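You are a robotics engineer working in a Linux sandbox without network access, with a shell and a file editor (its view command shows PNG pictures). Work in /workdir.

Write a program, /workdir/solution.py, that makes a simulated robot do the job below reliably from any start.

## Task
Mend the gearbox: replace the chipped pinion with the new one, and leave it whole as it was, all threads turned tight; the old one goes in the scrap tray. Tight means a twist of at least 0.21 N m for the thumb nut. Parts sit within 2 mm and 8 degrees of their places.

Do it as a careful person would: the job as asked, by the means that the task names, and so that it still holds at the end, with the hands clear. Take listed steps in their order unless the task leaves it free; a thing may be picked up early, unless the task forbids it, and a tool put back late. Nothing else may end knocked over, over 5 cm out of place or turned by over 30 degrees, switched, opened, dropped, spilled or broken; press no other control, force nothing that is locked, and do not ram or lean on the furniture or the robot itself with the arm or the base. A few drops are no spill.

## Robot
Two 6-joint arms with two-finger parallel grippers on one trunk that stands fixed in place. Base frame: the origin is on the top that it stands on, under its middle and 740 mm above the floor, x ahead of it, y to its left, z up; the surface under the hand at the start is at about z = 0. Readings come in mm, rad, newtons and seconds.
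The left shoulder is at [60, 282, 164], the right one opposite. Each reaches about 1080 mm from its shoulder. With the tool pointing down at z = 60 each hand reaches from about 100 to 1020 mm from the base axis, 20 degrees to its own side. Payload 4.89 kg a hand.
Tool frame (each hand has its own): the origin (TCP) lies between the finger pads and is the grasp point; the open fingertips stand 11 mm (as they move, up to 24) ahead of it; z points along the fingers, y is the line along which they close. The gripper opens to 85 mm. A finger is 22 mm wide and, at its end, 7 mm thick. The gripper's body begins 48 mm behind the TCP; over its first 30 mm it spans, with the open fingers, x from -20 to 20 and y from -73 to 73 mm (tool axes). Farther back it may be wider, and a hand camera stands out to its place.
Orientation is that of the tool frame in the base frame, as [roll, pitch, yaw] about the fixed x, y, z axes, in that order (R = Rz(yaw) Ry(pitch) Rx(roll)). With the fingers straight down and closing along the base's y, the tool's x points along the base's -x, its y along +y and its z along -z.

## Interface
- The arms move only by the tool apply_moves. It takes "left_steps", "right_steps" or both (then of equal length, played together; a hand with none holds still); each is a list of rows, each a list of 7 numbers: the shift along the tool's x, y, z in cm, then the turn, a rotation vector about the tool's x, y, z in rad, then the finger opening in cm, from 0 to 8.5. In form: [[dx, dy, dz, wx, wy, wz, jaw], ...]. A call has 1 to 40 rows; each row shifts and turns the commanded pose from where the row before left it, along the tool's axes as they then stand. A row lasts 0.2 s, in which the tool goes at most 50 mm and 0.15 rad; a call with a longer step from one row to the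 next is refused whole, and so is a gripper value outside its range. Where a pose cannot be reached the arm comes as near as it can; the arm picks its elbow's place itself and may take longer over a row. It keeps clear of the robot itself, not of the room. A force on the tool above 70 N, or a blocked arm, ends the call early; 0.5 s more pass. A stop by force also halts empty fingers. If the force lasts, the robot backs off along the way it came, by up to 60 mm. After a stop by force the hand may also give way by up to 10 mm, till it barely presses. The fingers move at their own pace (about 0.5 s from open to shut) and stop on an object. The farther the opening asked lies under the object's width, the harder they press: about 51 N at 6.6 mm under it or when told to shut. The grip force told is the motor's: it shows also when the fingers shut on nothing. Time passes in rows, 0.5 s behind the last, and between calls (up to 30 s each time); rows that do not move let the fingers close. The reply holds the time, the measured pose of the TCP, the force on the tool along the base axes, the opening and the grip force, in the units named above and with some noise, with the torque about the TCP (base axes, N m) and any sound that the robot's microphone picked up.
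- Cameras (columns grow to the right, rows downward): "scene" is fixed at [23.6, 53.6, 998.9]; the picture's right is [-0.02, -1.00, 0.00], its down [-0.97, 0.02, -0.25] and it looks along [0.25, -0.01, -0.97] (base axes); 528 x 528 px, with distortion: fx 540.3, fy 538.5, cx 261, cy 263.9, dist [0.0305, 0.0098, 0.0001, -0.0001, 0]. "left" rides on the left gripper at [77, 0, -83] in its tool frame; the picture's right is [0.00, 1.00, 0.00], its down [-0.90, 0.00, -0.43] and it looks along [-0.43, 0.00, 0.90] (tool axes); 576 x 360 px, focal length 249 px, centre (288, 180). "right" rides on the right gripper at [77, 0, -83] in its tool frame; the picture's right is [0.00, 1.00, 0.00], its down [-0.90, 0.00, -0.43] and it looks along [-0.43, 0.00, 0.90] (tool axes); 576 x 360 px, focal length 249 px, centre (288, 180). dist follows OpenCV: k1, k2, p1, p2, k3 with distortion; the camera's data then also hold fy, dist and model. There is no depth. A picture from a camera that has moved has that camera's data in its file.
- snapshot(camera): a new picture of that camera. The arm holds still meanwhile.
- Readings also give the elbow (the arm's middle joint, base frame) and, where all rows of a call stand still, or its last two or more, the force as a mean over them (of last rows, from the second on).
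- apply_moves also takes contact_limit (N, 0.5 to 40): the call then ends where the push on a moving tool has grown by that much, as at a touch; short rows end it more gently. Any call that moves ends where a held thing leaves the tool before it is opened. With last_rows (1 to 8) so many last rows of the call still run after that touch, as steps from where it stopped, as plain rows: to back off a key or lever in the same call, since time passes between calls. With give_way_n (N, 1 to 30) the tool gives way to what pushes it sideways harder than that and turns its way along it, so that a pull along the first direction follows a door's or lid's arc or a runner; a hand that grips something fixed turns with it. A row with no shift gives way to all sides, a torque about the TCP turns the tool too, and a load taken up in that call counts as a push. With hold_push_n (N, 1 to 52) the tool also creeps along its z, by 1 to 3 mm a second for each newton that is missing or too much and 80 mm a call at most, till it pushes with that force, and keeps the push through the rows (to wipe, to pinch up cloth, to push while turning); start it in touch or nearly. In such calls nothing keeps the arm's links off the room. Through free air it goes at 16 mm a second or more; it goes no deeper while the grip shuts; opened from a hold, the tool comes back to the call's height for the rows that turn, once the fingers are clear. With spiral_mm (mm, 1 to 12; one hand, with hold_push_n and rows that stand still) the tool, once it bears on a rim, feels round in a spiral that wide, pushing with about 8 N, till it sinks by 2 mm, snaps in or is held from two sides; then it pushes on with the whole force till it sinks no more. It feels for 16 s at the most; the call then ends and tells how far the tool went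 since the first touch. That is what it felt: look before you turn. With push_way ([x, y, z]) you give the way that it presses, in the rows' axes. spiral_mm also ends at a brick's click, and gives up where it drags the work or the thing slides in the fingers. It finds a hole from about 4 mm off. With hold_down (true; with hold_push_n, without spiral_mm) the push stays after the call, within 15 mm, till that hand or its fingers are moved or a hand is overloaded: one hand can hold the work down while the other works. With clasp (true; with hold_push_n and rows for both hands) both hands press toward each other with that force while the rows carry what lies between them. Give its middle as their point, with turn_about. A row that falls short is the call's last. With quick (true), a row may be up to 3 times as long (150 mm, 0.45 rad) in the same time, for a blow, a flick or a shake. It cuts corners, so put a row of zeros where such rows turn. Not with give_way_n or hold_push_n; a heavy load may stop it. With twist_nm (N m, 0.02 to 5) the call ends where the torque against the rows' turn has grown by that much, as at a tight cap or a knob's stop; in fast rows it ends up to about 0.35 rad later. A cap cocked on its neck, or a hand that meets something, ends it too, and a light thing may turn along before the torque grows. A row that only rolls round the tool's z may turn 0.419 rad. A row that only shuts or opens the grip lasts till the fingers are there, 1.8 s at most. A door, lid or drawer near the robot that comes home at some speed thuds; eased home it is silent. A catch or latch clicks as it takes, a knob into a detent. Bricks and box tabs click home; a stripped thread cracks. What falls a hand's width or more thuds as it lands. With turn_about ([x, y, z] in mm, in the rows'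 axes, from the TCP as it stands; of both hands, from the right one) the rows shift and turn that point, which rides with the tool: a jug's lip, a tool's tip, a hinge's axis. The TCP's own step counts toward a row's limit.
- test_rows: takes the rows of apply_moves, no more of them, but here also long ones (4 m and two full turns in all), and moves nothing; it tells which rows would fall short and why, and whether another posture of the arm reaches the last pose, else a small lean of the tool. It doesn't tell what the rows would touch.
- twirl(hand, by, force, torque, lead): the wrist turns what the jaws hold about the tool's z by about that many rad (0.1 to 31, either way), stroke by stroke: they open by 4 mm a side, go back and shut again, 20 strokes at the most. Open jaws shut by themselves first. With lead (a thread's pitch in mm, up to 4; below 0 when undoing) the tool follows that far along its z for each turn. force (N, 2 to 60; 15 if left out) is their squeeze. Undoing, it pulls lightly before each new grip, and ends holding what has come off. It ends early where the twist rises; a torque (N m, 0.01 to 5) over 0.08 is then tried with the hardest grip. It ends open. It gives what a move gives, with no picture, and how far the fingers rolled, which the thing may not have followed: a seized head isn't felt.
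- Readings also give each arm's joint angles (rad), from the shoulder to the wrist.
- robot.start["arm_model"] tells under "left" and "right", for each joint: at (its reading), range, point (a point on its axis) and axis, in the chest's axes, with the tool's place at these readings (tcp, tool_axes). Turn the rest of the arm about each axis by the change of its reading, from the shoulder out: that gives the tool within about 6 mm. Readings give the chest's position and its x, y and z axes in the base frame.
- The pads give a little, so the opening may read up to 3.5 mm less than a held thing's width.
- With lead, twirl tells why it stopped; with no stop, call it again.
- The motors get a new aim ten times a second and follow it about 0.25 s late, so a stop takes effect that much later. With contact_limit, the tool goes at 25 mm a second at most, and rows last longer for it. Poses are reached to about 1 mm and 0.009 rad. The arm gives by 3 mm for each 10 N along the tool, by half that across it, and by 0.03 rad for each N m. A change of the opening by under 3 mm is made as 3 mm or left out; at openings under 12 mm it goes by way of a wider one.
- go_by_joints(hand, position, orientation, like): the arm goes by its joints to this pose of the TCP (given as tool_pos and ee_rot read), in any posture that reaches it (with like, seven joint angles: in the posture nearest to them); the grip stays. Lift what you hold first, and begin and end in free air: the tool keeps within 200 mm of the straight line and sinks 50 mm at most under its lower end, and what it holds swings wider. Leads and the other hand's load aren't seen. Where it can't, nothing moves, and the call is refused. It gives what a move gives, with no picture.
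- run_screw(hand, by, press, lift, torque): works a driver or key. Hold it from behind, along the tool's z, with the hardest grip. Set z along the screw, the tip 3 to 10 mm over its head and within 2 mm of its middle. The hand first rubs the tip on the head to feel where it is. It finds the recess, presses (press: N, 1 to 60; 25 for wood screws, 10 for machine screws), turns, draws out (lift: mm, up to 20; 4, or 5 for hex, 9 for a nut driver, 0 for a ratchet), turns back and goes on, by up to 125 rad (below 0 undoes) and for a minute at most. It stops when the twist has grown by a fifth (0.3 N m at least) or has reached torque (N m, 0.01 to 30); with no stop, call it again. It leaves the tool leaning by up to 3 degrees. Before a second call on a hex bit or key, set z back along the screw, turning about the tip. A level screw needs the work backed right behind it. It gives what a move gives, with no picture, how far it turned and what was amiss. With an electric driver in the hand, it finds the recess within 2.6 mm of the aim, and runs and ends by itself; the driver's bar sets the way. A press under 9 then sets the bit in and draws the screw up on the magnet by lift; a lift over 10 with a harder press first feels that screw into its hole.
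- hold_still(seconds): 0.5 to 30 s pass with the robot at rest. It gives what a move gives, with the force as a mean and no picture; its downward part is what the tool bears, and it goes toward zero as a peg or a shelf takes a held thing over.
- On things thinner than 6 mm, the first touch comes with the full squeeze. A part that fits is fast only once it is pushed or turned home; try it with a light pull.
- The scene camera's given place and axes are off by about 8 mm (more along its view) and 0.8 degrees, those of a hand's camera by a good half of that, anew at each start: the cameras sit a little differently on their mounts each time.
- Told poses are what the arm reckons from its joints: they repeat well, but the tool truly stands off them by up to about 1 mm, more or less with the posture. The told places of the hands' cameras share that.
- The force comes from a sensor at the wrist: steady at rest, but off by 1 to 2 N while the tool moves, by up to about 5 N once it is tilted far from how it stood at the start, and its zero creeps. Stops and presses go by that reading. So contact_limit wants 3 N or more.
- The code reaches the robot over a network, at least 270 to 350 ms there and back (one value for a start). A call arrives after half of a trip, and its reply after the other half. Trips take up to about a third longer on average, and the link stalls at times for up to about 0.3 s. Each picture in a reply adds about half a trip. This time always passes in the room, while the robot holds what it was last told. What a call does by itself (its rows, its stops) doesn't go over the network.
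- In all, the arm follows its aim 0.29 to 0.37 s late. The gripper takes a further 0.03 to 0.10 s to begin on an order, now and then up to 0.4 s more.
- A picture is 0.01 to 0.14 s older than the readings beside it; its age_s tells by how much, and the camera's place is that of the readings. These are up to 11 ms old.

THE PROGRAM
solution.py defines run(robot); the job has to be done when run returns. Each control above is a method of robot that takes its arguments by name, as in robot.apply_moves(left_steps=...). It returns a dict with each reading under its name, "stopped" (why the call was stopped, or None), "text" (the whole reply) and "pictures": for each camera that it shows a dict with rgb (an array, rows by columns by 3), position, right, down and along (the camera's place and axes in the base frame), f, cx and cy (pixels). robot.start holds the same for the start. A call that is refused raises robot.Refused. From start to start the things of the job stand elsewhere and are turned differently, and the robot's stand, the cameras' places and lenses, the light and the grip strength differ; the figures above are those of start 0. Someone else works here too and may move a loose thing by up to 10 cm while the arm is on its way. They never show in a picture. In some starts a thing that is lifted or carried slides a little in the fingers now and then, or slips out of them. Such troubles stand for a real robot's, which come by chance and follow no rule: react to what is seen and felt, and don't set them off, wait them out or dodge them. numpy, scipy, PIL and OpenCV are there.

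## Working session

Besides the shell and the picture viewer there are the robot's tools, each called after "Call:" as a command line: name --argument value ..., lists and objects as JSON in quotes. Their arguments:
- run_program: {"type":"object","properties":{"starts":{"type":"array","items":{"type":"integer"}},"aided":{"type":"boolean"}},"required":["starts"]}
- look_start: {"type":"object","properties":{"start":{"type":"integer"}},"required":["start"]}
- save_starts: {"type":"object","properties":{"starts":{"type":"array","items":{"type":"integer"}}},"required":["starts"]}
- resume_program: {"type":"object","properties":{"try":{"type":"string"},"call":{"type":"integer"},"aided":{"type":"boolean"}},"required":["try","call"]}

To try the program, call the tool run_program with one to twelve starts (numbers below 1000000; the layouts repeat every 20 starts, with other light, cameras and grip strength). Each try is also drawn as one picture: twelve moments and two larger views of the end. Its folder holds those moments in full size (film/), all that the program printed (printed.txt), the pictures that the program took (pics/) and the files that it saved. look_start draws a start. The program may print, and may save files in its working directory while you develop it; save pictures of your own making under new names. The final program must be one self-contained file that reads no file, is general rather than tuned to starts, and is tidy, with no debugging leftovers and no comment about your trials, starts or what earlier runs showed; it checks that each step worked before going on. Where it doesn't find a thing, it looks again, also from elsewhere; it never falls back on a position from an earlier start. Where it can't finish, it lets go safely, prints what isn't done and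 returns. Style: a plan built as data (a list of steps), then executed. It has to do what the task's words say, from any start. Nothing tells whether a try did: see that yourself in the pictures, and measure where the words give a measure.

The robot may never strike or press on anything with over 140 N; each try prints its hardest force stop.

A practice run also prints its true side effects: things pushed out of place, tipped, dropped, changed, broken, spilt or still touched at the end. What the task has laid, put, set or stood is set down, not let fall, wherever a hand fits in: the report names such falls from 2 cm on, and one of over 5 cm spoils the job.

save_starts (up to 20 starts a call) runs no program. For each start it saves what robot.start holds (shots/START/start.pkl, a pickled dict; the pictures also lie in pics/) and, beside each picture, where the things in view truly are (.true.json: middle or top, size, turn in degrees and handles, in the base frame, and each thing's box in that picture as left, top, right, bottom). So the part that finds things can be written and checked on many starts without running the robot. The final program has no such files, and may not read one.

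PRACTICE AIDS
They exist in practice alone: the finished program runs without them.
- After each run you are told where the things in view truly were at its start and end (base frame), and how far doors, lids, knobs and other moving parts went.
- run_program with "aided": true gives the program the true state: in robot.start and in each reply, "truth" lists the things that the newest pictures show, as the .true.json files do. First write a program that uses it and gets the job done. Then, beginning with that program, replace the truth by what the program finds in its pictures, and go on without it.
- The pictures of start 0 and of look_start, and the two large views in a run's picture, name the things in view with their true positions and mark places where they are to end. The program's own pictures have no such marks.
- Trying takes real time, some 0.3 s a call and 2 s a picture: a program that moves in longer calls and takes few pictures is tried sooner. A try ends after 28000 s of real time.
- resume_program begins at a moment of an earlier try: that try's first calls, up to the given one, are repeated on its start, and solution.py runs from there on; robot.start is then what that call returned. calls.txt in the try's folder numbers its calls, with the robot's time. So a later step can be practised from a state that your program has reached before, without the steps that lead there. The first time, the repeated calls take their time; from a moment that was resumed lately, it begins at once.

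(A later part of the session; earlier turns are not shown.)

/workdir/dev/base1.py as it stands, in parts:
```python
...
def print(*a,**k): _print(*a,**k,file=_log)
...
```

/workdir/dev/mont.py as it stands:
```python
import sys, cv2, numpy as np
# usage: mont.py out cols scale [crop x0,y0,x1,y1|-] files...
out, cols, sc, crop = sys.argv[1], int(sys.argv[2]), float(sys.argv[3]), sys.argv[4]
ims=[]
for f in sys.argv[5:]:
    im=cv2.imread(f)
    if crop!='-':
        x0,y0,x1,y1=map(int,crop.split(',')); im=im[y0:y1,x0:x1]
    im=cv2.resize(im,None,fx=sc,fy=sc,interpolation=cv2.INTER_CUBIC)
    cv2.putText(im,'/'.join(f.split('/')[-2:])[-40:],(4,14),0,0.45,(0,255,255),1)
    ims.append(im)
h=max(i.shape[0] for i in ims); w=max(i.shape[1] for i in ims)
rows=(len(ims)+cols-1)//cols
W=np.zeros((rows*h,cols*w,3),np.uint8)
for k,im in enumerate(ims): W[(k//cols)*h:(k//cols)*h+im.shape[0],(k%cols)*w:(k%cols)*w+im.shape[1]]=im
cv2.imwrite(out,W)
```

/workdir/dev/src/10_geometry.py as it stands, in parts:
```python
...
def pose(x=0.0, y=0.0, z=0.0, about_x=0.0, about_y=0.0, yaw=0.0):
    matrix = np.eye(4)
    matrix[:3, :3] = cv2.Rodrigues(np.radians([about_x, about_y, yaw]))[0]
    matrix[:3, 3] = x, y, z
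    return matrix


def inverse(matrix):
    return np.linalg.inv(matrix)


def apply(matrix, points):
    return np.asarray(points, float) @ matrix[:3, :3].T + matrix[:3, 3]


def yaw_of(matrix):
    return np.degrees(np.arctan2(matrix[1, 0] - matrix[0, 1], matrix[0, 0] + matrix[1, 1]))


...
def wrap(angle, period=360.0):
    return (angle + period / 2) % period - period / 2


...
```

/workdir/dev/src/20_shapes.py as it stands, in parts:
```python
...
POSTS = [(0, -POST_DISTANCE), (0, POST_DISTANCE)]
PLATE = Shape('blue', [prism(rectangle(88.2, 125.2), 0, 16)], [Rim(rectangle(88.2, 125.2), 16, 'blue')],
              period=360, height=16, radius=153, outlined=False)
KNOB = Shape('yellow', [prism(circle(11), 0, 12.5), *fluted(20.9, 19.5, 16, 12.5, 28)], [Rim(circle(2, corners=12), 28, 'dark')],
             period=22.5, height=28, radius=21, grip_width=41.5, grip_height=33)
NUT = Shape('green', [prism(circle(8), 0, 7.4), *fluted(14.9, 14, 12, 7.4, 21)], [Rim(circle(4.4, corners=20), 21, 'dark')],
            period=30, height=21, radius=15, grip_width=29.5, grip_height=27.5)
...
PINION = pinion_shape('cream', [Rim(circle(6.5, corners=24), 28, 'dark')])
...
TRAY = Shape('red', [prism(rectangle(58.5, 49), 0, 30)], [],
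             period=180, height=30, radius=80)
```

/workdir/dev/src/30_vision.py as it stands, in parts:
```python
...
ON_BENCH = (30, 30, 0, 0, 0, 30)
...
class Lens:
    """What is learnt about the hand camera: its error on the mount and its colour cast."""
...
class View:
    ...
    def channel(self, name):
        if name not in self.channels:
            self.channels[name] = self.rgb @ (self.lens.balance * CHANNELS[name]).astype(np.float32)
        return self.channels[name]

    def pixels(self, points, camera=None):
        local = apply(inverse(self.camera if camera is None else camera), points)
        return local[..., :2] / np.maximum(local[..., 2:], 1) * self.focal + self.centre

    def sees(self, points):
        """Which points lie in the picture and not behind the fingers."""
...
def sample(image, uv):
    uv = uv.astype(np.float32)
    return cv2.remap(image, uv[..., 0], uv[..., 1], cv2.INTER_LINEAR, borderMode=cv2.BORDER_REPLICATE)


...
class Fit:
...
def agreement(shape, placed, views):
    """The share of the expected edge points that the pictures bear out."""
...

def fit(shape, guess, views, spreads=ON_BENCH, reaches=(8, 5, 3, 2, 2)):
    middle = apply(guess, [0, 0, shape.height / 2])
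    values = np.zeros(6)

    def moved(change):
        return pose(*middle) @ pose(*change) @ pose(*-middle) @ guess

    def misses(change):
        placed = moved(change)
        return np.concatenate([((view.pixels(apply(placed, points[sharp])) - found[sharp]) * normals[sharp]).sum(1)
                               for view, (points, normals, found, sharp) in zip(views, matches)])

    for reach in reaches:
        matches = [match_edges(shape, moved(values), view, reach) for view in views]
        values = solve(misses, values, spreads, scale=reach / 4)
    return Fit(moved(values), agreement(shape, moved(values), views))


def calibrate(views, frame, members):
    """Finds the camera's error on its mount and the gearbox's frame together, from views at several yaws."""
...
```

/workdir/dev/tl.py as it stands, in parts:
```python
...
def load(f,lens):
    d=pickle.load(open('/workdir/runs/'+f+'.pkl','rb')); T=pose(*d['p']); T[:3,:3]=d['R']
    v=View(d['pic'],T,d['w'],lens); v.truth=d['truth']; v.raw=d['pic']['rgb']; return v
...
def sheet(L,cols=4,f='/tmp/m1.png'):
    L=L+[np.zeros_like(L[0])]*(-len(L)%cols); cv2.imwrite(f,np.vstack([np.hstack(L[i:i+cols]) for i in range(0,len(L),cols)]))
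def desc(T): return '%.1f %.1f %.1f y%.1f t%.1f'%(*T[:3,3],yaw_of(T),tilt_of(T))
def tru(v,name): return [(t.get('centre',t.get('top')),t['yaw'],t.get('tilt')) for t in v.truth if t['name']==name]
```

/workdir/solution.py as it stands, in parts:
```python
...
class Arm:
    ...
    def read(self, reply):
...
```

Call:
run_program --starts '[0,1,2,3,4,5,6,7,8,9]' --aided true

```text
start 0: the program ran to its end; ended at 28 s after 15 calls; force stops 0; side effects: none; picture: runs/015_start0/film.png
truly, at the start (base frame, mm): ring gear middle [300.0, 120.0, 25.0], turned -90.0 degrees; sun gear middle [300.0, 120.0, 49.0], turned -90.0 degrees; pinion middle [313.0, -100.0, 14.0], turned 110.0 degrees; pinion middle [338.0, 120.0, 30.0], turned 10.0 degrees; pinion middle [281.0, 152.0, 30.0], turned 130.0 degrees; pin spider middle [309.0, 120.0, 54.0], turned -90.0 degrees; bearing bridge middle [300.0, 120.0, 71.0], turned -90.0 degrees; thumb nut middle [300.0, 215.0, 87.0], turned -90.0 degrees; thumb nut middle [300.0, 25.0, 87.0], turned -90.0 degrees; drive knob middle [300.0, 120.0, 94.0], turned -90.0 degrees; chipped pinion middle [281.0, 88.0, 30.0], turned -110.0 degrees; scrap tray top [177.0, -96.0, 4.0], turned -125.0 degrees; gearbox leaflet middle [585.0, 116.0, 133.0], turned -77.0 degrees; shim carton middle [710.0, 450.0, 22.0], turned -96.0 degrees; circlip carton middle [710.0, -210.0, 30.0], turned -86.0 degrees; seal carton middle [710.0, 565.0, 26.0], turned -91.0 degrees
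truly, at the end (base frame, mm): ring gear middle [300.0, 120.0, 25.0], turned -90.0 degrees; sun gear middle [300.0, 120.0, 49.0], turned -90.0 degrees; pinion middle [313.0, -100.0, 14.0], turned 110.0 degrees; pinion middle [338.0, 120.0, 30.0], turned 10.0 degrees; pinion middle [281.0, 152.0, 30.0], turned 130.0 degrees; pin spider middle [309.0, 120.0, 54.0], turned -90.0 degrees; bearing bridge middle [300.0, 120.0, 71.0], turned -90.0 degrees; thumb nut middle [300.0, 215.0, 87.0], turned -90.0 degrees; thumb nut middle [300.0, 25.0, 87.0], turned -90.0 degrees; drive knob middle [300.0, 120.0, 94.0], turned -90.0 degrees; chipped pinion middle [281.0, 88.0, 30.0], turned -110.0 degrees; scrap tray top [177.0, -96.0, 4.0], turned -125.0 degrees; gearbox leaflet middle [585.0, 116.0, 133.0], turned -77.0 degrees; scrap tray middle [177.0, -96.0, 15.0], turned -125.0 degrees

start 1: the program ran to its end; ended at 30 s after 15 calls; force stops 0; side effects: none; picture: runs/015_start1/film.png
truly, at the start (base frame, mm): ring gear middle [200.0, 120.0, 25.0], turned -90.0 degrees; sun gear middle [200.0, 120.0, 49.0], turned -90.0 degrees; pinion middle [172.0, -82.0, 14.0], turned 166.0 degrees; pinion middle [238.0, 120.0, 30.0], turned 10.0 degrees; pinion middle [181.0, 152.0, 30.0], turned 130.0 degrees; pin spider middle [209.0, 120.0, 54.0], turned -90.0 degrees; bearing bridge middle [200.0, 120.0, 71.0], turned -90.0 degrees; thumb nut middle [200.0, 215.0, 87.0], turned -90.0 degrees; thumb nut middle [200.0, 25.0, 87.0], turned -90.0 degrees; drive knob middle [200.0, 120.0, 94.0], turned -90.0 degrees; chipped pinion middle [181.0, 88.0, 30.0], turned -110.0 degrees; scrap tray top [157.0, -209.0, 4.0], turned -125.0 degrees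; shim carton middle [610.0, 450.0, 22.0], turned -96.0 degrees; seal carton middle [610.0, 565.0, 26.0], turned -91.0 degrees; bearing carton middle [610.0, 680.0, 30.0], turned -86.0 degrees; gearbox leaflet middle [471.0, 142.0, 133.0], turned -92.0 degrees
truly, at the end (base frame, mm): ring gear middle [200.0, 120.0, 25.0], turned -90.0 degrees; sun gear middle [200.0, 120.0, 49.0], turned -90.0 degrees; pinion middle [172.0, -82.0, 14.0], turned 166.0 degrees; pinion middle [238.0, 120.0, 30.0], turned 10.0 degrees; pinion middle [181.0, 152.0, 30.0], turned 130.0 degrees; pin spider middle [209.0, 120.0, 54.0], turned -90.0 degrees; bearing bridge middle [200.0, 120.0, 71.0], turned -90.0 degrees; thumb nut middle [200.0, 215.0, 87.0], turned -90.0 degrees; thumb nut middle [200.0, 25.0, 87.0], turned -90.0 degrees; drive knob middle [200.0, 120.0, 94.0], turned -90.0 degrees; chipped pinion middle [181.0, 88.0, 30.0], turned -110.0 degrees; scrap tray top [157.0, -209.0, 4.0], turned -125.0 degrees; gearbox leaflet middle [471.0, 142.0, 133.0], turned -92.0 degrees; scrap tray middle [157.0, -209.0, 15.0], turned -125.0 degrees

start 2: the program ran to its end; ended at 30 s after 15 calls; force stops 0; side effects: none; picture: runs/015_start2/film.png
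truly, at the start (base frame, mm): ring gear middle [250.0, 70.0, 25.0], turned -90.0 degrees; sun gear middle [250.0, 70.0, 49.0], turned -90.0 degrees; pinion middle [378.0, 73.0, 14.0], turned -92.0 degrees; pinion middle [288.0, 70.0, 30.0], turned 10.0 degrees; pinion middle [231.0, 102.0, 30.0], turned 130.0 degrees; pin spider middle [259.0, 70.0, 54.0], turned -90.0 degrees; bearing bridge middle [250.0, 70.0, 71.0], turned -90.0 degrees; thumb nut middle [250.0, 165.0, 87.0], turned -90.0 degrees; thumb nut middle [250.0, -25.0, 87.0], turned -90.0 degrees; drive knob middle [250.0, 70.0, 94.0], turned -90.0 degrees; chipped pinion middle [231.0, 37.0, 30.0], turned -110.0 degrees; scrap tray top [164.0, -222.0, 4.0], turned -69.0 degrees; circlip carton middle [660.0, -260.0, 30.0], turned -86.0 degrees; shim carton middle [660.0, 400.0, 22.0], turned -96.0 degrees; grease carton middle [660.0, -375.0, 26.0], turned -91.0 degrees; gearbox leaflet middle [523.0, 53.0, 133.0], turned -88.0 degrees
truly, at the end (base frame, mm): ring gear middle [250.0, 70.0, 25.0], turned -90.0 degrees; pinion middle [378.0, 73.0, 14.0], turned -92.0 degrees; pinion middle [288.0, 70.0, 30.0], turned 10.0 degrees; pinion middle [231.0, 102.0, 30.0], turned 130.0 degrees; pin spider middle [259.0, 70.0, 54.0], turned -90.0 degrees; bearing bridge middle [250.0, 70.0, 71.0], turned -90.0 degrees; thumb nut middle [250.0, 165.0, 87.0], turned -90.0 degrees; thumb nut middle [250.0, -25.0, 87.0], turned -90.0 degrees; drive knob middle [250.0, 70.0, 94.0], turned -90.0 degrees; chipped pinion middle [231.0, 37.0, 30.0], turned -110.0 degrees; scrap tray top [164.0, -222.0, 4.0], turned -69.0 degrees; gearbox leaflet middle [523.0, 53.0, 133.0], turned -88.0 degrees; scrap tray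 middle [164.0, -222.0, 15.0], turned -69.0 degrees

start 3: the program ran to its end; ended at 29 s after 15 calls; force stops 0; side effects: none; picture: runs/015_start3/film.png
truly, at the start (base frame, mm): ring gear middle [300.0, 120.0, 25.0], turned -90.0 degrees; sun gear middle [300.0, 120.0, 49.0], turned -90.0 degrees; pinion middle [206.0, -92.0, 14.0], turned 23.0 degrees; pinion middle [338.0, 120.0, 30.0], turned 10.0 degrees; pinion middle [281.0, 152.0, 30.0], turned 130.0 degrees; pin spider middle [309.0, 120.0, 54.0], turned -90.0 degrees; bearing bridge middle [300.0, 120.0, 71.0], turned -90.0 degrees; thumb nut middle [300.0, 215.0, 87.0], turned -90.0 degrees; thumb nut middle [300.0, 25.0, 87.0], turned -90.0 degrees; drive knob middle [300.0, 120.0, 94.0], turned -90.0 degrees; chipped pinion middle [281.0, 87.0, 30.0], turned -110.0 degrees; scrap tray top [336.0, -195.0, 4.0], turned -39.0 degrees; gearbox leaflet middle [552.0, 24.0, 133.0], turned -93.0 degrees; circlip carton middle [710.0, -210.0, 30.0], turned -86.0 degrees; scrap tray middle [336.0, -195.0, 15.0], turned -39.0 degrees; grease carton middle [710.0, -325.0, 26.0], turned -91.0 degrees
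truly, at the end (base frame, mm): ring gear middle [300.0, 120.0, 25.0], turned -90.0 degrees; sun gear middle [300.0, 120.0, 49.0], turned -90.0 degrees; pinion middle [206.0, -92.0, 14.0], turned 23.0 degrees; pinion middle [338.0, 120.0, 30.0], turned 10.0 degrees; pinion middle [281.0, 152.0, 30.0], turned 130.0 degrees; pin spider middle [309.0, 120.0, 54.0], turned -90.0 degrees; bearing bridge middle [300.0, 120.0, 71.0], turned -90.0 degrees; thumb nut middle [300.0, 215.0, 87.0], turned -90.0 degrees; thumb nut middle [300.0, 25.0, 87.0], turned -90.0 degrees; drive knob middle [300.0, 120.0, 94.0], turned -90.0 degrees; chipped pinion middle [281.0, 87.0, 30.0], turned -110.0 degrees; scrap tray top [336.0, -195.0, 4.0], turned -39.0 degrees; gearbox leaflet middle [552.0, 24.0, 133.0], turned -93.0 degrees; scrap tray middle [336.0, -195.0, 15.0], turned -39.0 degrees

start 4: the program ran to its end; ended at 29 s after 15 calls; force stops 0; side effects: none; picture: runs/015_start4/film.png
truly, at the start (base frame, mm): ring gear middle [300.0, 120.0, 25.0], turned -90.0 degrees; sun gear middle [300.0, 120.0, 49.0], turned -90.0 degrees; pinion middle [225.0, -59.0, 14.0], turned 123.0 degrees; pinion middle [338.0, 120.0, 30.0], turned 10.0 degrees; pinion middle [281.0, 152.0, 30.0], turned 130.0 degrees; pin spider middle [309.0, 120.0, 54.0], turned -90.0 degrees; bearing bridge middle [300.0, 120.0, 71.0], turned -90.0 degrees; thumb nut middle [300.0, 215.0, 87.0], turned -90.0 degrees; thumb nut middle [300.0, 25.0, 87.0], turned -90.0 degrees; drive knob middle [300.0, 120.0, 94.0], turned -90.0 degrees; chipped pinion middle [281.0, 88.0, 30.0], turned -110.0 degrees; scrap tray top [271.0, -173.0, 4.0], turned 86.0 degrees; gearbox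 leaflet middle [611.0, 109.0, 133.0], turned -103.0 degrees; circlip carton middle [710.0, -210.0, 30.0], turned -86.0 degrees; shim carton middle [710.0, 450.0, 22.0], turned -96.0 degrees; grease carton middle [710.0, -325.0, 26.0], turned -91.0 degrees
truly, at the end (base frame, mm): ring gear middle [300.0, 120.0, 25.0], turned -90.0 degrees; sun gear middle [300.0, 120.0, 49.0], turned -90.0 degrees; pinion middle [225.0, -59.0, 14.0], turned 123.0 degrees; pinion middle [338.0, 120.0, 30.0], turned 10.0 degrees; pinion middle [281.0, 152.0, 30.0], turned 130.0 degrees; pin spider middle [309.0, 120.0, 54.0], turned -90.0 degrees; bearing bridge middle [300.0, 120.0, 71.0], turned -90.0 degrees; thumb nut middle [300.0, 215.0, 87.0], turned -90.0 degrees; thumb nut middle [300.0, 25.0, 87.0], turned -90.0 degrees; drive knob middle [300.0, 120.0, 94.0], turned -90.0 degrees; chipped pinion middle [281.0, 88.0, 30.0], turned -110.0 degrees; scrap tray top [271.0, -173.0, 4.0], turned 86.0 degrees; gearbox leaflet middle [611.0, 109.0, 133.0], turned -103.0 degrees; scrap tray middle [271.0, -173.0, 15.0], turned 86.0 degrees

start 5: the program ran to its end; ended at 28 s after 15 calls; force stops 0; side effects: none; picture: runs/015_start5/film.png
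truly, at the start (base frame, mm): ring gear middle [300.0, 120.0, 25.0], turned -90.0 degrees; sun gear middle [300.0, 120.0, 49.0], turned -90.0 degrees; pinion middle [338.0, 120.0, 30.0], turned 10.0 degrees; pinion middle [281.0, 152.0, 30.0], turned 130.0 degrees; pin spider middle [309.0, 120.0, 54.0], turned -90.0 degrees; bearing bridge middle [300.0, 120.0, 71.0], turned -90.0 degrees; thumb nut middle [300.0, 215.0, 87.0], turned -90.0 degrees; thumb nut middle [300.0, 25.0, 87.0], turned -90.0 degrees; drive knob middle [300.0, 120.0, 94.0], turned -90.0 degrees; chipped pinion middle [281.0, 88.0, 30.0], turned -110.0 degrees; gearbox leaflet middle [566.0, 124.0, 133.0], turned -87.0 degrees; circlip carton middle [710.0, -210.0, 30.0], turned -86.0 degrees
truly, at the end (base frame, mm): ring gear middle [300.0, 120.0, 25.0], turned -90.0 degrees; sun gear middle [300.0, 120.0, 49.0], turned -90.0 degrees; pinion middle [219.0, -68.0, 14.0], turned -150.0 degrees; pinion middle [338.0, 120.0, 30.0], turned 10.0 degrees; pinion middle [281.0, 152.0, 30.0], turned 130.0 degrees; pin spider middle [309.0, 120.0, 54.0], turned -90.0 degrees; bearing bridge middle [300.0, 120.0, 71.0], turned -90.0 degrees; thumb nut middle [300.0, 215.0, 87.0], turned -90.0 degrees; thumb nut middle [300.0, 25.0, 87.0], turned -90.0 degrees; drive knob middle [300.0, 120.0, 94.0], turned -90.0 degrees; chipped pinion middle [281.0, 88.0, 30.0], turned -110.0 degrees; scrap tray top [211.0, -214.0, 4.0], turned -86.0 degrees; gearbox leaflet middle [566.0, 124.0, 133.0], turned -87.0 degrees; scrap tray middle [211.0, -214.0, 15.0], turned -86.0 degrees

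start 6: the program ran to its end; ended at 31 s after 15 calls; force stops 0; side effects: none; picture: runs/015_start6/film.png
truly, at the start (base frame, mm): ring gear middle [300.0, 120.0, 25.0], turned -90.0 degrees; sun gear middle [300.0, 120.0, 49.0], turned -90.0 degrees; pinion middle [213.0, -76.0, 14.0], turned -125.0 degrees; pinion middle [338.0, 120.0, 30.0], turned 10.0 degrees; pinion middle [281.0, 152.0, 30.0], turned 130.0 degrees; pin spider middle [309.0, 120.0, 54.0], turned -90.0 degrees; bearing bridge middle [300.0, 120.0, 71.0], turned -90.0 degrees; thumb nut middle [300.0, 215.0, 87.0], turned -90.0 degrees; thumb nut middle [300.0, 25.0, 87.0], turned -90.0 degrees; drive knob middle [300.0, 120.0, 94.0], turned -90.0 degrees; chipped pinion middle [281.0, 87.0, 30.0], turned -110.0 degrees; scrap tray top [323.0, -125.0, 4.0], turned -97.0 degrees; gearbox leaflet middle [531.0, 79.0, 133.0], turned -90.0 degrees; shim carton middle [710.0, 450.0, 22.0], turned -96.0 degrees; circlip carton middle [710.0, -210.0, 30.0], turned -86.0 degrees; seal carton middle [710.0, 565.0, 26.0], turned -91.0 degrees
truly, at the end (base frame, mm): ring gear middle [300.0, 120.0, 25.0], turned -90.0 degrees; pinion middle [213.0, -76.0, 14.0], turned -125.0 degrees; pinion middle [338.0, 120.0, 30.0], turned 10.0 degrees; pinion middle [281.0, 152.0, 30.0], turned 130.0 degrees; pin spider middle [309.0, 120.0, 54.0], turned -90.0 degrees; bearing bridge middle [300.0, 120.0, 71.0], turned -90.0 degrees; thumb nut middle [300.0, 215.0, 87.0], turned -90.0 degrees; thumb nut middle [300.0, 25.0, 87.0], turned -90.0 degrees; drive knob middle [300.0, 120.0, 94.0], turned -90.0 degrees; chipped pinion middle [281.0, 87.0, 30.0], turned -110.0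 degrees; scrap tray top [323.0, -125.0, 4.0], turned -97.0 degrees; gearbox leaflet middle [531.0, 79.0, 133.0], turned -90.0 degrees; scrap tray middle [323.0, -125.0, 15.0], turned -97.0 degrees

start 7: the program ran to its end; ended at 30 s after 15 calls; force stops 0; side effects: none; picture: runs/015_start7/film.png
truly, at the start (base frame, mm): ring gear middle [300.0, 120.0, 25.0], turned -90.0 degrees; pinion middle [137.0, -100.0, 14.0], turned -140.0 degrees; pinion middle [338.0, 120.0, 30.0], turned 10.0 degrees; pinion middle [281.0, 152.0, 30.0], turned 130.0 degrees; pin spider middle [309.0, 120.0, 54.0], turned -90.0 degrees; bearing bridge middle [300.0, 120.0, 71.0], turned -90.0 degrees; thumb nut middle [300.0, 215.0, 87.0], turned -90.0 degrees; thumb nut middle [300.0, 25.0, 87.0], turned -90.0 degrees; drive knob middle [300.0, 120.0, 94.0], turned -90.0 degrees; chipped pinion middle [281.0, 88.0, 30.0], turned -110.0 degrees; scrap tray top [356.0, -158.0, 4.0], turned -67.0 degrees; gearbox leaflet middle [606.0, 159.0, 133.0], turned -103.0 degrees; circlip carton middle [710.0, -210.0, 30.0], turned -86.0 degrees; scrap tray middle [356.0, -158.0, 15.0], turned -67.0 degrees; grease carton middle [710.0, -325.0, 26.0], turned -91.0 degrees; shim carton middle [710.0, 450.0, 22.0], turned -96.0 degrees
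truly, at the end (base frame, mm): ring gear middle [300.0, 120.0, 25.0], turned -90.0 degrees; pinion middle [137.0, -100.0, 14.0], turned -140.0 degrees; pinion middle [338.0, 120.0, 30.0], turned 10.0 degrees; pinion middle [281.0, 152.0, 30.0], turned 130.0 degrees; pin spider middle [309.0, 120.0, 54.0], turned -90.0 degrees; bearing bridge middle [300.0, 120.0, 71.0], turned -90.0 degrees; thumb nut middle [300.0, 215.0, 87.0], turned -90.0 degrees; thumb nut middle [300.0, 25.0, 87.0], turned -90.0 degrees; drive knob middle [300.0, 120.0, 94.0], turned -90.0 degrees; chipped pinion middle [281.0, 88.0, 30.0], turned -110.0 degrees; scrap tray top [356.0, -158.0, 4.0], turned -67.0 degrees; gearbox leaflet middle [606.0, 159.0, 133.0], turned -103.0 degrees; scrap tray middle [356.0, -158.0, 15.0], turned -67.0 degrees

start 8: the program ran to its end; ended at 30 s after 15 calls; force stops 0; side effects: none; picture: runs/015_start8/film.png
truly, at the start (base frame, mm): ring gear middle [250.0, 70.0, 25.0], turned -90.0 degrees; sun gear middle [250.0, 70.0, 49.0], turned -90.0 degrees; pinion middle [145.0, -109.0, 14.0], turned 61.0 degrees; pinion middle [288.0, 70.0, 30.0], turned 10.0 degrees; pinion middle [231.0, 102.0, 30.0], turned 130.0 degrees; pin spider middle [259.0, 70.0, 54.0], turned -90.0 degrees; bearing bridge middle [250.0, 70.0, 71.0], turned -90.0 degrees; thumb nut middle [250.0, 165.0, 87.0], turned -90.0 degrees; thumb nut middle [250.0, -25.0, 87.0], turned -90.0 degrees; drive knob middle [250.0, 70.0, 94.0], turned -90.0 degrees; chipped pinion middle [231.0, 37.0, 30.0], turned -110.0 degrees; scrap tray top [260.0, -220.0, 4.0], turned -175.0 degrees; gearbox leaflet middle [484.0, 33.0, 133.0], turned -83.0 degrees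; circlip carton middle [660.0, -260.0, 30.0], turned -86.0 degrees; shim carton middle [660.0, 400.0, 22.0], turned -96.0 degrees; grease carton middle [660.0, -375.0, 26.0], turned -91.0 degrees
truly, at the end (base frame, mm): ring gear middle [250.0, 70.0, 25.0], turned -90.0 degrees; sun gear middle [250.0, 70.0, 49.0], turned -90.0 degrees; pinion middle [145.0, -109.0, 14.0], turned 61.0 degrees; pinion middle [288.0, 70.0, 30.0], turned 10.0 degrees; pinion middle [231.0, 102.0, 30.0], turned 130.0 degrees; pin spider middle [259.0, 70.0, 54.0], turned -90.0 degrees; bearing bridge middle [250.0, 70.0, 71.0], turned -90.0 degrees; thumb nut middle [250.0, 165.0, 87.0], turned -90.0 degrees; thumb nut middle [250.0, -25.0, 87.0], turned -90.0 degrees; drive knob middle [250.0, 70.0, 94.0], turned -90.0 degrees; chipped pinion middle [231.0, 37.0, 30.0], turned -110.0 degrees; scrap tray top [260.0, -220.0, 4.0], turned -175.0 degrees; gearbox leaflet middle [484.0, 33.0, 133.0], turned -83.0 degrees; scrap tray middle [260.0, -220.0, 15.0], turned -175.0 degrees

start 9: the program ran to its end; ended at 29 s after 15 calls; force stops 0; side effects: none; picture: runs/015_start9/film.png
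truly, at the start (base frame, mm): ring gear middle [300.0, 120.0, 25.0], turned -90.0 degrees; sun gear middle [300.0, 120.0, 49.0], turned -90.0 degrees; pinion middle [353.0, -112.0, 14.0], turned 63.0 degrees; pinion middle [338.0, 120.0, 30.0], turned 10.0 degrees; pinion middle [281.0, 152.0, 30.0], turned 130.0 degrees; pin spider middle [309.0, 120.0, 54.0], turned -90.0 degrees; bearing bridge middle [300.0, 120.0, 71.0], turned -90.0 degrees; thumb nut middle [300.0, 215.0, 87.0], turned -90.0 degrees; thumb nut middle [300.0, 25.0, 87.0], turned -90.0 degrees; drive knob middle [300.0, 120.0, 94.0], turned -90.0 degrees; chipped pinion middle [281.0, 88.0, 30.0], turned -110.0 degrees; gearbox leaflet middle [531.0, 25.0, 133.0], turned -94.0 degrees; shim carton middle [710.0, 450.0, 22.0], turned -96.0 degrees; circlip carton middle [710.0, -210.0, 30.0], turned -86.0 degrees; seal carton middle [710.0, 565.0, 26.0], turned -91.0 degrees; grease carton middle [710.0, -325.0, 26.0], turned -91.0 degrees
truly, at the end (base frame, mm): ring gear middle [300.0, 120.0, 25.0], turned -90.0 degrees; sun gear middle [300.0, 120.0, 49.0], turned -90.0 degrees; pinion middle [353.0, -112.0, 14.0], turned 63.0 degrees; pinion middle [338.0, 120.0, 30.0], turned 10.0 degrees; pinion middle [281.0, 152.0, 30.0], turned 130.0 degrees; pin spider middle [309.0, 120.0, 54.0], turned -90.0 degrees; bearing bridge middle [300.0, 120.0, 71.0], turned -90.0 degrees; thumb nut middle [300.0, 215.0, 87.0], turned -90.0 degrees; thumb nut middle [300.0, 25.0, 87.0], turned -90.0 degrees; drive knob middle [300.0, 120.0, 94.0], turned -90.0 degrees; chipped pinion middle [281.0, 88.0, 30.0], turned -110.0 degrees; scrap tray top [212.0, -196.0, 4.0], turned -85.0 degrees; gearbox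 leaflet middle [531.0, 25.0, 133.0], turned -94.0 degrees; scrap tray middle [212.0, -196.0, 15.0], turned -85.0 degrees
```

```bash
cd /workdir; grep -h False runs/015_start*/log.txt; cat runs/015_start1/log.txt; ls runs/015_start1/pics; python3 dev/mont.py /tmp/m1.png 6 0.55 - $(for s in 0 1 2 3 4 5 6 7 8 9; do ls runs/015_start$s/pics/*left.png | sed -n 2,4p; done)
```

```text
right True [ 330.1 -160.6  680.1] 
True [400.  469.4 319.3] -0.0  ['clock: 5.4']
True [260.4 131.  361. ] -0.0  ['clock: 9.6']
True [230.  -99.8 279.6] -0.0  ['clock: 12.4']
True [199.1 119.2 190. ] -119.8  ['clock: 19.0']
True [200.  119.4 150. ] -50.2  ['clock: 22.4']
True [200.2 120.5 219.9] 20.1  ['clock: 25.9']
True [199.7 120.1 160.3] 90.0  ['clock: 29.4']
000_left.json
000_left.png
000_right.json
000_right.png
000_scene.json
000_scene.png
004_left.json
004_left.png
006_left.json
006_left.png
009_left.json
009_left.png
012_left.json
012_left.png
014_left.json
014_left.png
017_left.json
017_left.png
019_left.json
019_left.png
```

View /tmp/m1.png

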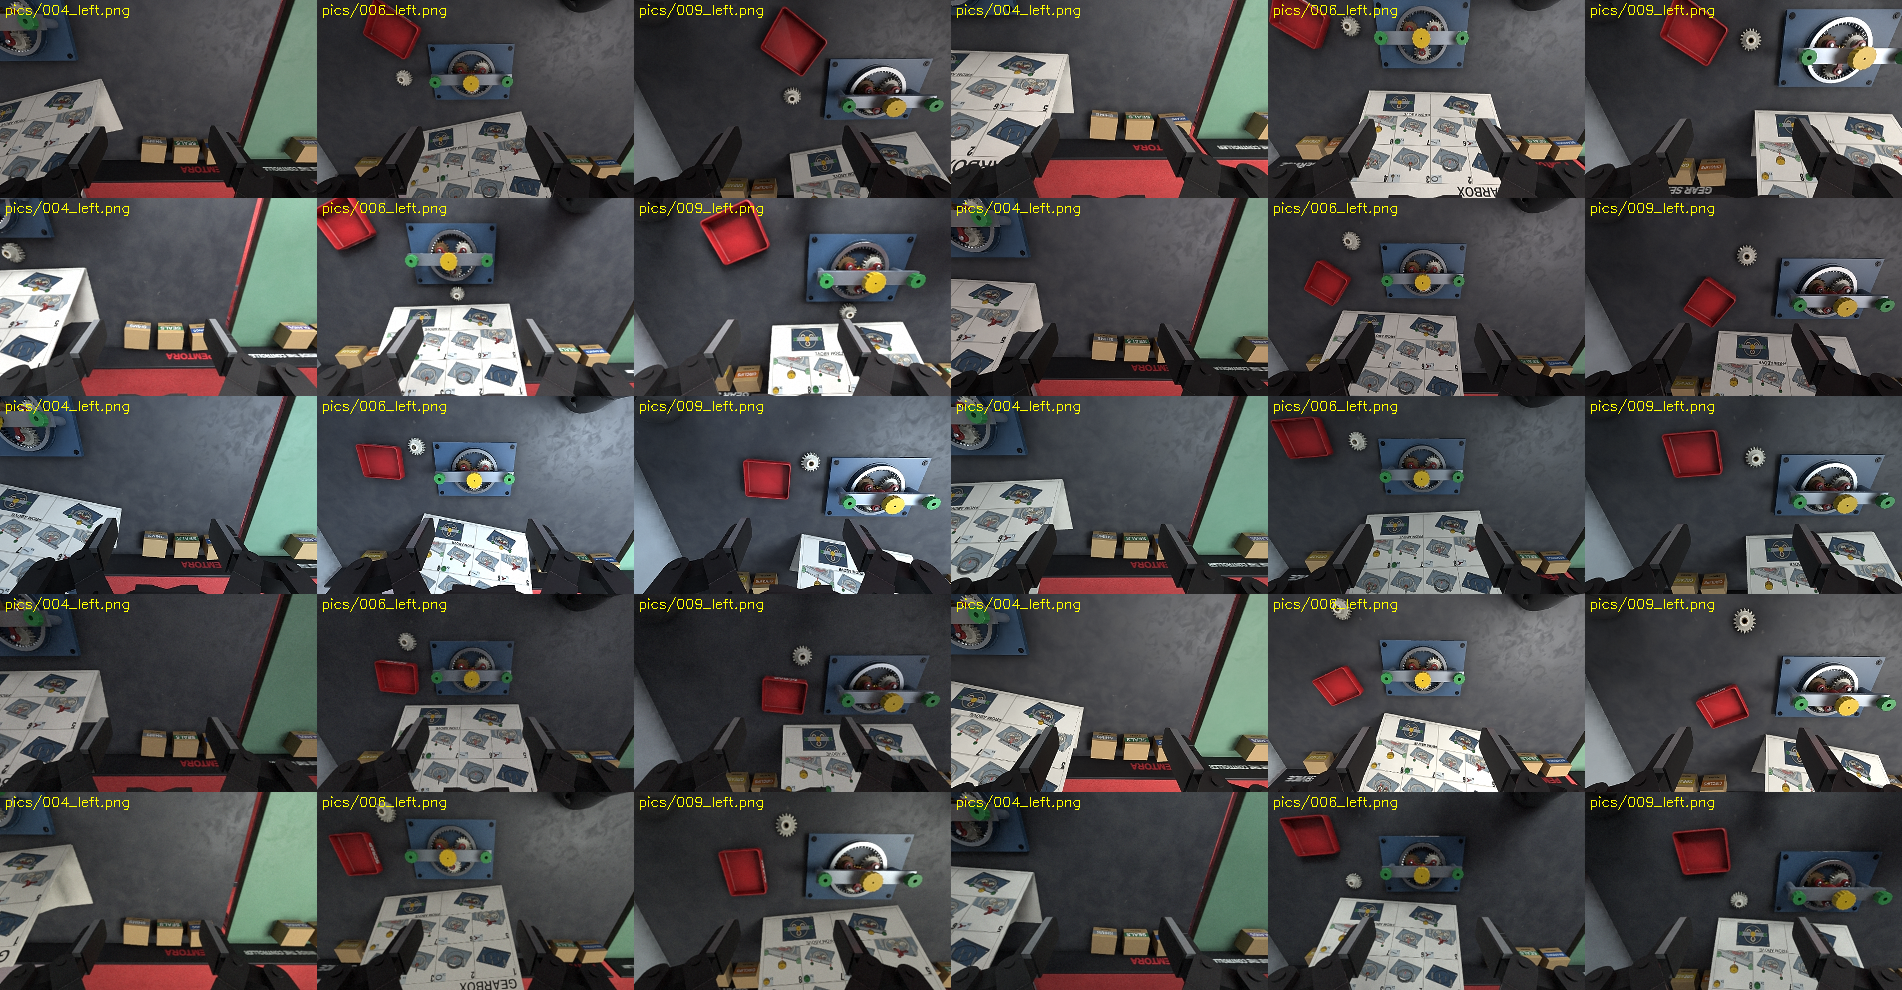

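```bash
cd /workdir/dev; python3 - <<'E'
s=open('src/30_vision.py').read()
s=s.replace("""def fit(shape, guess, views, spreads=ON_BENCH, reaches=(8, 5, 3, 2, 2)):
    middle = apply(guess, [0, 0, shape.height / 2])
    values = np.zeros(6)

    def moved(change):
        return pose(*middle) @ pose(*change) @ pose(*-middle) @ guess
""","""def fit(shape, guess, views, spreads=ON_BENCH, reaches=(8, 5, 3, 2, 2), pivot=None):
    \"\"\"Shifts and turns the guess, in the pivot's frame and within the spreads, onto the edges in the pictures.\"\"\"
    if pivot is None:
        pivot = pose(*apply(guess, [0, 0, shape.height / 2]))
    values, relative = np.zeros(6), inverse(pivot) @ guess

    def moved(change):
        return pivot @ pose(*change) @ relative
""")
s+='''
def best_fit(shape, guess, views, spreads=ON_BENCH):
    """As fit, for any turn of a toothed or fluted thing; of equal turns it gives the one nearest to the guess."""
    shares = (0, 0.25, -0.25, 0.5) if shape.period <= 30 else (0,)
    best = max((fit(shape, guess @ pose(yaw=share * shape.period), views, spreads) for share in shares),
               key=lambda result: result.score)
    turned = yaw_of(inverse(guess) @ best.placed)
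    return Fit(best.placed @ pose(yaw=wrap(turned, shape.period) - turned), best.score)


def draw_solids(canvas, solids, to_pixels, value):
    for solid in solids:
        hull = cv2.convexHull(np.round(np.clip(to_pixels(solid), -2000, 2000) * 8).astype(np.int32))
        cv2.fillConvexPoly(canvas, hull, value, shift=3)
    return canvas


def disc(radius):
    return cv2.getStructuringElement(cv2.MORPH_ELLIPSE, (2 * radius + 1, 2 * radius + 1))


def likely_places(shape, view, near, span, z=0.0, count=5):
    """Where within the span a patch of the shape's colour and outline stands out from what is round it, best first."""
    cell, half = 2.5, int(shape.radius / 2.5) + 7
    steps = np.arange(-span, span + 1, cell)
    grid = np.stack(np.broadcast_arrays(near[0] + steps, near[1] + steps[:, None], z + 0.6 * shape.height), -1)
    seen = view.sees(grid).astype(np.float32)
    colour = view.channel(shape.channel) / (view.channel('light') + 10)
    if shape.channel in ('light', 'cream'):
        colour = np.log(np.maximum(view.channel(shape.channel), 0) + 10)
    image = sample(colour, view.pixels(grid)) * seen
    yaws = [0.0] if shape.period <= 30 else np.arange(0, min(shape.period, 180), min(10, 400 / shape.radius))
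    best, best_yaw = np.zeros_like(image), np.zeros_like(image)
    for yaw in yaws:
        inside = draw_solids(np.zeros((2 * half + 1,) * 2, np.float32), shape.solids,
                             lambda solid: apply(pose(yaw=yaw), solid)[:, :2] / cell + half, 1.0)
        around = cv2.dilate(inside, disc(6)) - cv2.dilate(inside, disc(2))
        (inner, shown), (outer, beside) = ([cv2.filter2D(layer, -1, mask / mask.sum(), borderType=cv2.BORDER_CONSTANT)
                                            for layer in (image, seen)] for mask in (inside, around))
        contrast = (inner / (shown + 0.01) - outer / (beside + 0.01)) * np.sqrt(np.maximum(shown * beside, 0))
        best_yaw[contrast > best] = yaw
        best = np.maximum(best, contrast)
    peaks = np.argwhere((best == cv2.dilate(best, disc(8))) & (best > max(0.08, 0.25 * best.max())))
    peaks = sorted(map(tuple, peaks), key=lambda peak: -best[peak])[:count]
    return [pose(*grid[peak][:2], z, yaw=best_yaw[peak]) for peak in peaks]


def bare_bench(view):
    """The pixels that show grey, smooth and not paper-bright."""
    light = view.channel('light')
    colour = np.max([np.abs(view.channel(name)) for name in ('red', 'green', 'blue')], 0)
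    slope = cv2.morphologyEx(cv2.GaussianBlur(np.log(light + 15), (0, 0), 0.8), cv2.MORPH_GRADIENT, disc(1))
    smooth = ((colour < 0.15 * light + 4) & (slope < 0.14)).astype(np.uint8)
    count, labels, stats, _ = cv2.connectedComponentsWithStats(smooth, connectivity=4)
    large = [k for k in range(1, count) if stats[k, cv2.CC_STAT_AREA] > 300]
    level = np.median(light[smooth > 0])
    bare = np.isin(labels, [k for k in large if np.median(light[labels == k]) < 1.7 * level])
    return cv2.morphologyEx(bare.astype(np.uint8), cv2.MORPH_CLOSE, disc(2))

'''
open('src/30_vision.py','w').write(s)
E
cat >> tl.py <<'E'
def views_of(run,lens):
    out=[]
    for d in pickle.load(open(f'/workdir/runs/{run}/views.pkl','rb')):
        v=View(d['pic'],d['tool'],d['w'],lens); v.truth=d['truth']; v.raw=d['pic']['rgb']; v.d=d; out.append(v)
    return out
def balance(views):
    rgb=np.concatenate([v.rgb[:200:4,::4].reshape(-1,3) for v in views]); m=np.median(rgb/(rgb.mean(1,keepdims=True)+1),0); return m.mean()/m
E
cat > t5.py <<'E'
exec(open('/workdir/dev/tl.py').read())
ims=[]
for s in range(10):
    L=Lens(); V=views_of(f'015_start{s}',L); L.balance=balance(V[:3]); t0=time.time()
    v=V[1]; res=[]
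    for k in likely_places(KNOB,v,(300,100),400,80,4):
        nuts=[n for n in likely_places(NUT,v,k[:2,3],130,76,4) if abs(np.linalg.norm((n-k)[:2,3])-95)<12]
        for a,b in itertools.combinations(nuts,2):
            d=(a-b)[:2,3]
            if np.linalg.norm(d)>170: res.append(pose(*k[:2,3],yaw=wrap(np.degrees(np.arctan2(d[1],d[0]))-90,180)))
    t1=time.time()
    mem=[(PLATE,pose()),(KNOB,pose(z=80)),*((NUT,pose(*p,76)) for p in POSTS)]
    G=calibrate(V[3:],res[0],mem); t2=time.time()
    print(s,L.balance,[desc(r) for r in res],'->',desc(G),'mount',L.mount[:3,3],[round(agreement(sh,G@T,V[3:]),2) for sh,T in mem],'%.1f %.1f'%(t1-t0,t2-t1))
    for sh,nm in ((PINION,'pinion'),(TRAY,'scrap tray')):
        for v in V[1:3]:
            t0=time.time(); C=likely_places(sh,v,(300,-50),350); F=[best_fit(sh,c,[v]) for c in C]
            print('    ',nm,tru(v,nm)[:1],[(desc(f.placed)[:-5],round(f.score,2)) for f in F if f.score>.3],len(F),'%.1f'%(time.time()-t0))
    for v in V[:3]:
        im=v.raw[...,::-1].copy(); b=bare_bench(v)>0; im[b]=im[b]*.5+[0,60,0]; ims.append(cv2.resize(im,None,fx=.55,fy=.55))
sheet(ims,6)
E
python3 t5.py
```

```text
0 [1.01 1.02 0.97] ['305.0 117.5 0.0 y0.7 t0.0'] -> 300.3 119.9 0.0 y0.3 t0.0 mount [0.7  0.12 3.29] [np.float64(0.9), np.float64(0.95), np.float64(0.99), np.float64(0.93)] 0.2 0.4
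     pinion [([313.0, -100.0, 14.0], 110.0, 0)] [('334.5 116.8 0.0 y0.8', np.float64(0.5)), ('314.5 -100.3 0.0 y-9.4', np.float64(1.0)), ('566.8 -9.2 0.0 y7.5', np.float64(0.38))] 5 0.6
     pinion [([313.0, -100.0, 14.0], 110.0, 0)] [('354.7 204.6 0.0 y8.8', np.float64(0.32)), ('313.0 -99.7 0.0 y-9.7', np.float64(0.93)), ('340.4 70.2 0.0 y4.8', np.float64(0.31)), ('273.4 98.5 0.0 y8.9', np.float64(0.38))] 5 0.6
     scrap tray [([177.0, -96.0, 4.0], -125.0, None)] [('179.3 -97.3 0.0 y55.2', np.float64(0.79))] 1 0.6
     scrap tray [([177.0, -96.0, 4.0], -125.0, None)] [('175.9 -96.5 0.0 y55.1', np.float64(0.53))] 1 0.6
1 [1.02 1.01 0.97] ['195.0 117.5 0.0 y-0.7 t0.0'] -> 200.2 119.7 0.0 y-0.4 t0.0 mount [1.   4.99 1.83] [np.float64(0.9), np.float64(0.98), np.float64(0.99), np.float64(0.94)] 0.2 0.4
     pinion [([172.0, -82.0, 14.0], 166.0, 0)] [('171.4 -81.7 0.0 y5.7', np.float64(0.95))] 5 0.6
     pinion [([172.0, -82.0, 14.0], 166.0, 0)] [('172.8 -81.6 0.0 y6.1', np.float64(0.97)), ('205.5 101.6 0.0 y0.0', np.float64(0.33))] 5 0.6
     scrap tray [([157.0, -209.0, 4.0], -125.0, None)] [('155.0 -209.5 0.0 y55.1', np.float64(0.89))] 1 0.6
     scrap tray [([157.0, -209.0, 4.0], -125.0, None)] [('155.9 -209.6 0.0 y55.4', np.float64(0.7))] 1 0.6
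2 [1.05 1.02 0.94] ['247.5 65.0 0.0 y0.0 t0.0'] -> 249.0 70.2 0.0 y0.1 t0.0 mount [ 2.2   2.65 -1.33] [np.float64(0.9), np.float64(0.98), np.float64(0.96), np.float64(0.95)] 0.2 0.4
     pinion [([378.0, 73.0, 14.0], -92.0, 0)] [('376.2 74.6 0.0 y8.6', np.float64(0.96)), ('260.2 167.7 0.0 y-3.2', np.float64(0.31))] 5 0.6
     pinion [([378.0, 73.0, 14.0], -92.0, 0)] [('375.8 74.4 0.0 y7.3', np.float64(0.77)), ('273.0 -3.9 0.0 y-2.5', np.float64(0.31))] 5 0.6
     scrap tray [([164.0, -222.0, 4.0], -69.0, None)] [('158.5 -224.2 0.0 y110.4', np.float64(0.82))] 1 0.6
     scrap tray [([164.0, -222.0, 4.0], -69.0, None)] [('162.2 -222.7 0.0 y110.7', np.float64(0.57))] 1 0.6
3 [1.01 1.03 0.97] ['305.0 120.0 0.0 y0.0 t0.0', '297.5 27.5 0.0 y4.3 t0.0', '297.5 27.5 0.0 y19.3 t0.0'] -> 300.8 120.5 0.0 y0.4 t0.0 mount [1.6  0.58 2.14] [np.float64(0.9), np.float64(0.98), np.float64(1.0), np.float64(0.92)] 0.2 0.4
     pinion [([206.0, -92.0, 14.0], 23.0, 0)] [('335.5 117.7 0.0 y0.8', np.float64(0.49)), ('208.8 -91.6 0.0 y3.3', np.float64(0.99))] 5 0.6
     pinion [([206.0, -92.0, 14.0], 23.0, 0)] [('354.6 204.5 0.0 y4.0', np.float64(0.34)), ('207.2 -91.5 0.0 y3.1', np.float64(0.98)), ('272.6 100.8 0.0 y3.1', np.float64(0.35)), ('341.3 70.2 0.0 y8.0', np.float64(0.32))] 5 0.6
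     scrap tray [([336.0, -195.0, 4.0], -39.0, None)] [('339.9 -195.2 0.0 y141.2', np.float64(0.95))] 1 0.6
     scrap tray [([336.0, -195.0, 4.0], -39.0, None)] [('338.0 -195.1 0.0 y141.4', np.float64(0.73))] 1 0.6
4 [1.11 1.01 0.9 ] ['305.0 127.5 0.0 y-0.8 t0.0'] -> 300.2 120.0 0.0 y-0.1 t0.0 mount [-3.68  1.49 -9.18] [np.float64(0.86), np.float64(0.97), np.float64(1.0), np.float64(0.94)] 0.2 0.5
     pinion [([225.0, -59.0, 14.0], 123.0, 0)] [('334.4 118.8 0.0 y2.6', np.float64(0.48)), ('225.0 -58.7 0.0 y2.2', np.float64(0.99)), ('321.3 50.1 0.0 y-9.4', np.float64(0.31))] 5 0.6
     pinion [([225.0, -59.0, 14.0], 123.0, 0)] [('356.9 202.4 0.0 y7.7', np.float64(0.35)), ('226.0 -58.4 0.0 y2.6', np.float64(0.91)), ('342.3 69.7 0.0 y6.6', np.float64(0.35)), ('274.0 98.5 0.0 y-7.9', np.float64(0.4))] 5 0.7
     scrap tray [([271.0, -173.0, 4.0], 86.0, None)] [('271.4 -174.0 0.0 y85.4', np.float64(0.95))] 1 0.6
     scrap tray [([271.0, -173.0, 4.0], 86.0, None)] [('272.1 -173.9 0.0 y85.5', np.float64(0.73))] 1 0.6
5 [1.08 1.   0.93] ['302.5 117.5 0.0 y0.0 t0.0'] -> 300.3 119.9 0.0 y-0.3 t0.0 mount [ 2.23 -2.41  5.19] [np.float64(0.9), np.float64(0.96), np.float64(0.98), np.float64(0.96)] 0.3 0.5
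     pinion [([219.0, -68.0, 14.0], -150.0, 0)] [('334.7 115.6 0.0 y-1.2', np.float64(0.44)), ('218.1 -67.9 0.0 y9.7', np.float64(0.99))] 5 0.7
     pinion [([219.0, -68.0, 14.0], -150.0, 0)] [('359.4 203.7 0.0 y5.0', np.float64(0.34)), ('219.5 -67.5 0.0 y9.7', np.float64(0.95)), ('274.3 98.2 0.0 y-7.8', np.float64(0.32))] 5 0.7
     scrap tray [([211.0, -214.0, 4.0], -86.0, None)] [('208.2 -215.3 0.0 y94.1', np.float64(0.73))] 1 0.6
     scrap tray [([211.0, -214.0, 4.0], -86.0, None)] [('209.3 -214.6 0.0 y94.2', np.float64(0.75))] 1 0.6
6 [1.05 1.02 0.94] ['305.0 120.0 0.0 y0.8 t0.0'] -> 299.3 119.8 0.0 y-0.0 t0.0 mount [-0.2   1.61 -5.9 ] [np.float64(0.89), np.float64(0.96), np.float64(0.99), np.float64(0.96)] 0.2 0.5
     pinion [([213.0, -76.0, 14.0], -125.0, 0)] [('332.5 117.7 0.0 y4.0', np.float64(0.35)), ('212.2 -75.7 0.0 y-5.4', np.float64(0.97))] 5 0.7
     pinion [([213.0, -76.0, 14.0], -125.0, 0)] [('353.4 200.8 0.0 y8.7', np.float64(0.32)), ('212.2 -75.6 0.0 y-5.2', np.float64(0.99)), ('273.1 95.6 0.0 y-4.7', np.float64(0.38))] 5 0.6
     scrap tray [([323.0, -125.0, 4.0], -97.0, None)] [('322.5 -126.0 0.0 y83.5', np.float64(0.84))] 1 0.6
     scrap tray [([323.0, -125.0, 4.0], -97.0, None)] [('322.3 -126.3 0.0 y83.4', np.float64(0.63))] 1 0.6
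7 [1.02 1.01 0.97] ['310.0 120.0 0.0 y0.0 t0.0'] -> 299.6 119.6 0.0 y-0.2 t0.0 mount [-1.58 -4.41  5.63] [np.float64(0.9), np.float64(0.97), np.float64(0.98), np.float64(0.95)] 0.2 0.4
     pinion [([137.0, -100.0, 14.0], -140.0, 0)] [('335.6 116.1 0.0 y2.9', np.float64(0.42)), ('135.5 -100.2 0.0 y0.6', np.float64(0.97))] 5 0.6
     pinion [([137.0, -100.0, 14.0], -140.0, 0)] [('359.4 205.0 0.0 y5.2', np.float64(0.34)), ('275.5 96.8 0.0 y-5.0', np.float64(0.4)), ('136.0 -99.9 0.0 y0.3', np.float64(0.97))] 5 0.6
     scrap tray [([356.0, -158.0, 4.0], -67.0, None)] [('354.2 -160.2 0.0 y113.1', np.float64(0.75))] 1 0.5
     scrap tray [([356.0, -158.0, 4.0], -67.0, None)] [('356.4 -158.5 0.0 y113.1', np.float64(0.87))] 1 0.6
8 [1.02 0.99 0.99] ['257.5 62.5 0.0 y0.0 t0.0'] -> 250.4 69.8 0.0 y-0.2 t0.0 mount [ 4.14 -3.16 -6.71] [np.float64(0.91), np.float64(0.94), np.float64(1.0), np.float64(0.87)] 0.2 0.4
     pinion [([145.0, -109.0, 14.0], 61.0, 0)] [('270.5 51.0 0.0 y5.6', np.float64(0.37)), ('144.5 -109.0 0.0 y0.8', np.float64(0.95))] 5 0.6
     pinion [([145.0, -109.0, 14.0], 61.0, 0)] [('290.1 134.4 0.0 y8.6', np.float64(0.32)), ('145.5 -108.9 0.0 y0.4', np.float64(0.93))] 5 0.6
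     scrap tray [([260.0, -220.0, 4.0], -175.0, None)] [('256.8 -220.8 0.0 y4.5', np.float64(0.76))] 1 0.6
     scrap tray [([260.0, -220.0, 4.0], -175.0, None)] [('260.1 -221.0 0.0 y4.2', np.float64(0.77))] 1 0.6
9 [1.06 1.01 0.94] ['302.5 117.5 0.0 y0.0 t0.0'] -> 299.9 119.4 0.0 y0.3 t0.0 mount [-0.07  0.14  1.98] [np.float64(0.87), np.float64(0.98), np.float64(0.96), np.float64(0.95)] 0.2 0.5
     pinion [([353.0, -112.0, 14.0], 63.0, 0)] [('332.1 118.4 0.0 y4.0', np.float64(0.31)), ('353.2 -112.1 0.0 y3.2', np.float64(1.0)), ('276.6 161.9 0.0 y-1.0', np.float64(0.36))] 5 0.6
     pinion [([353.0, -112.0, 14.0], 63.0, 0)] [('352.6 203.5 0.0 y-4.7', np.float64(0.35)), ('352.5 -112.0 0.0 y2.1', np.float64(0.99))] 5 0.6
     scrap tray [([212.0, -196.0, 4.0], -85.0, None)] [('211.4 -198.4 0.0 y94.8', np.float64(0.75))] 1 0.5
     scrap tray [([212.0, -196.0, 4.0], -85.0, None)] [('210.6 -197.4 0.0 y94.8', np.float64(0.6))] 1 0.5
```

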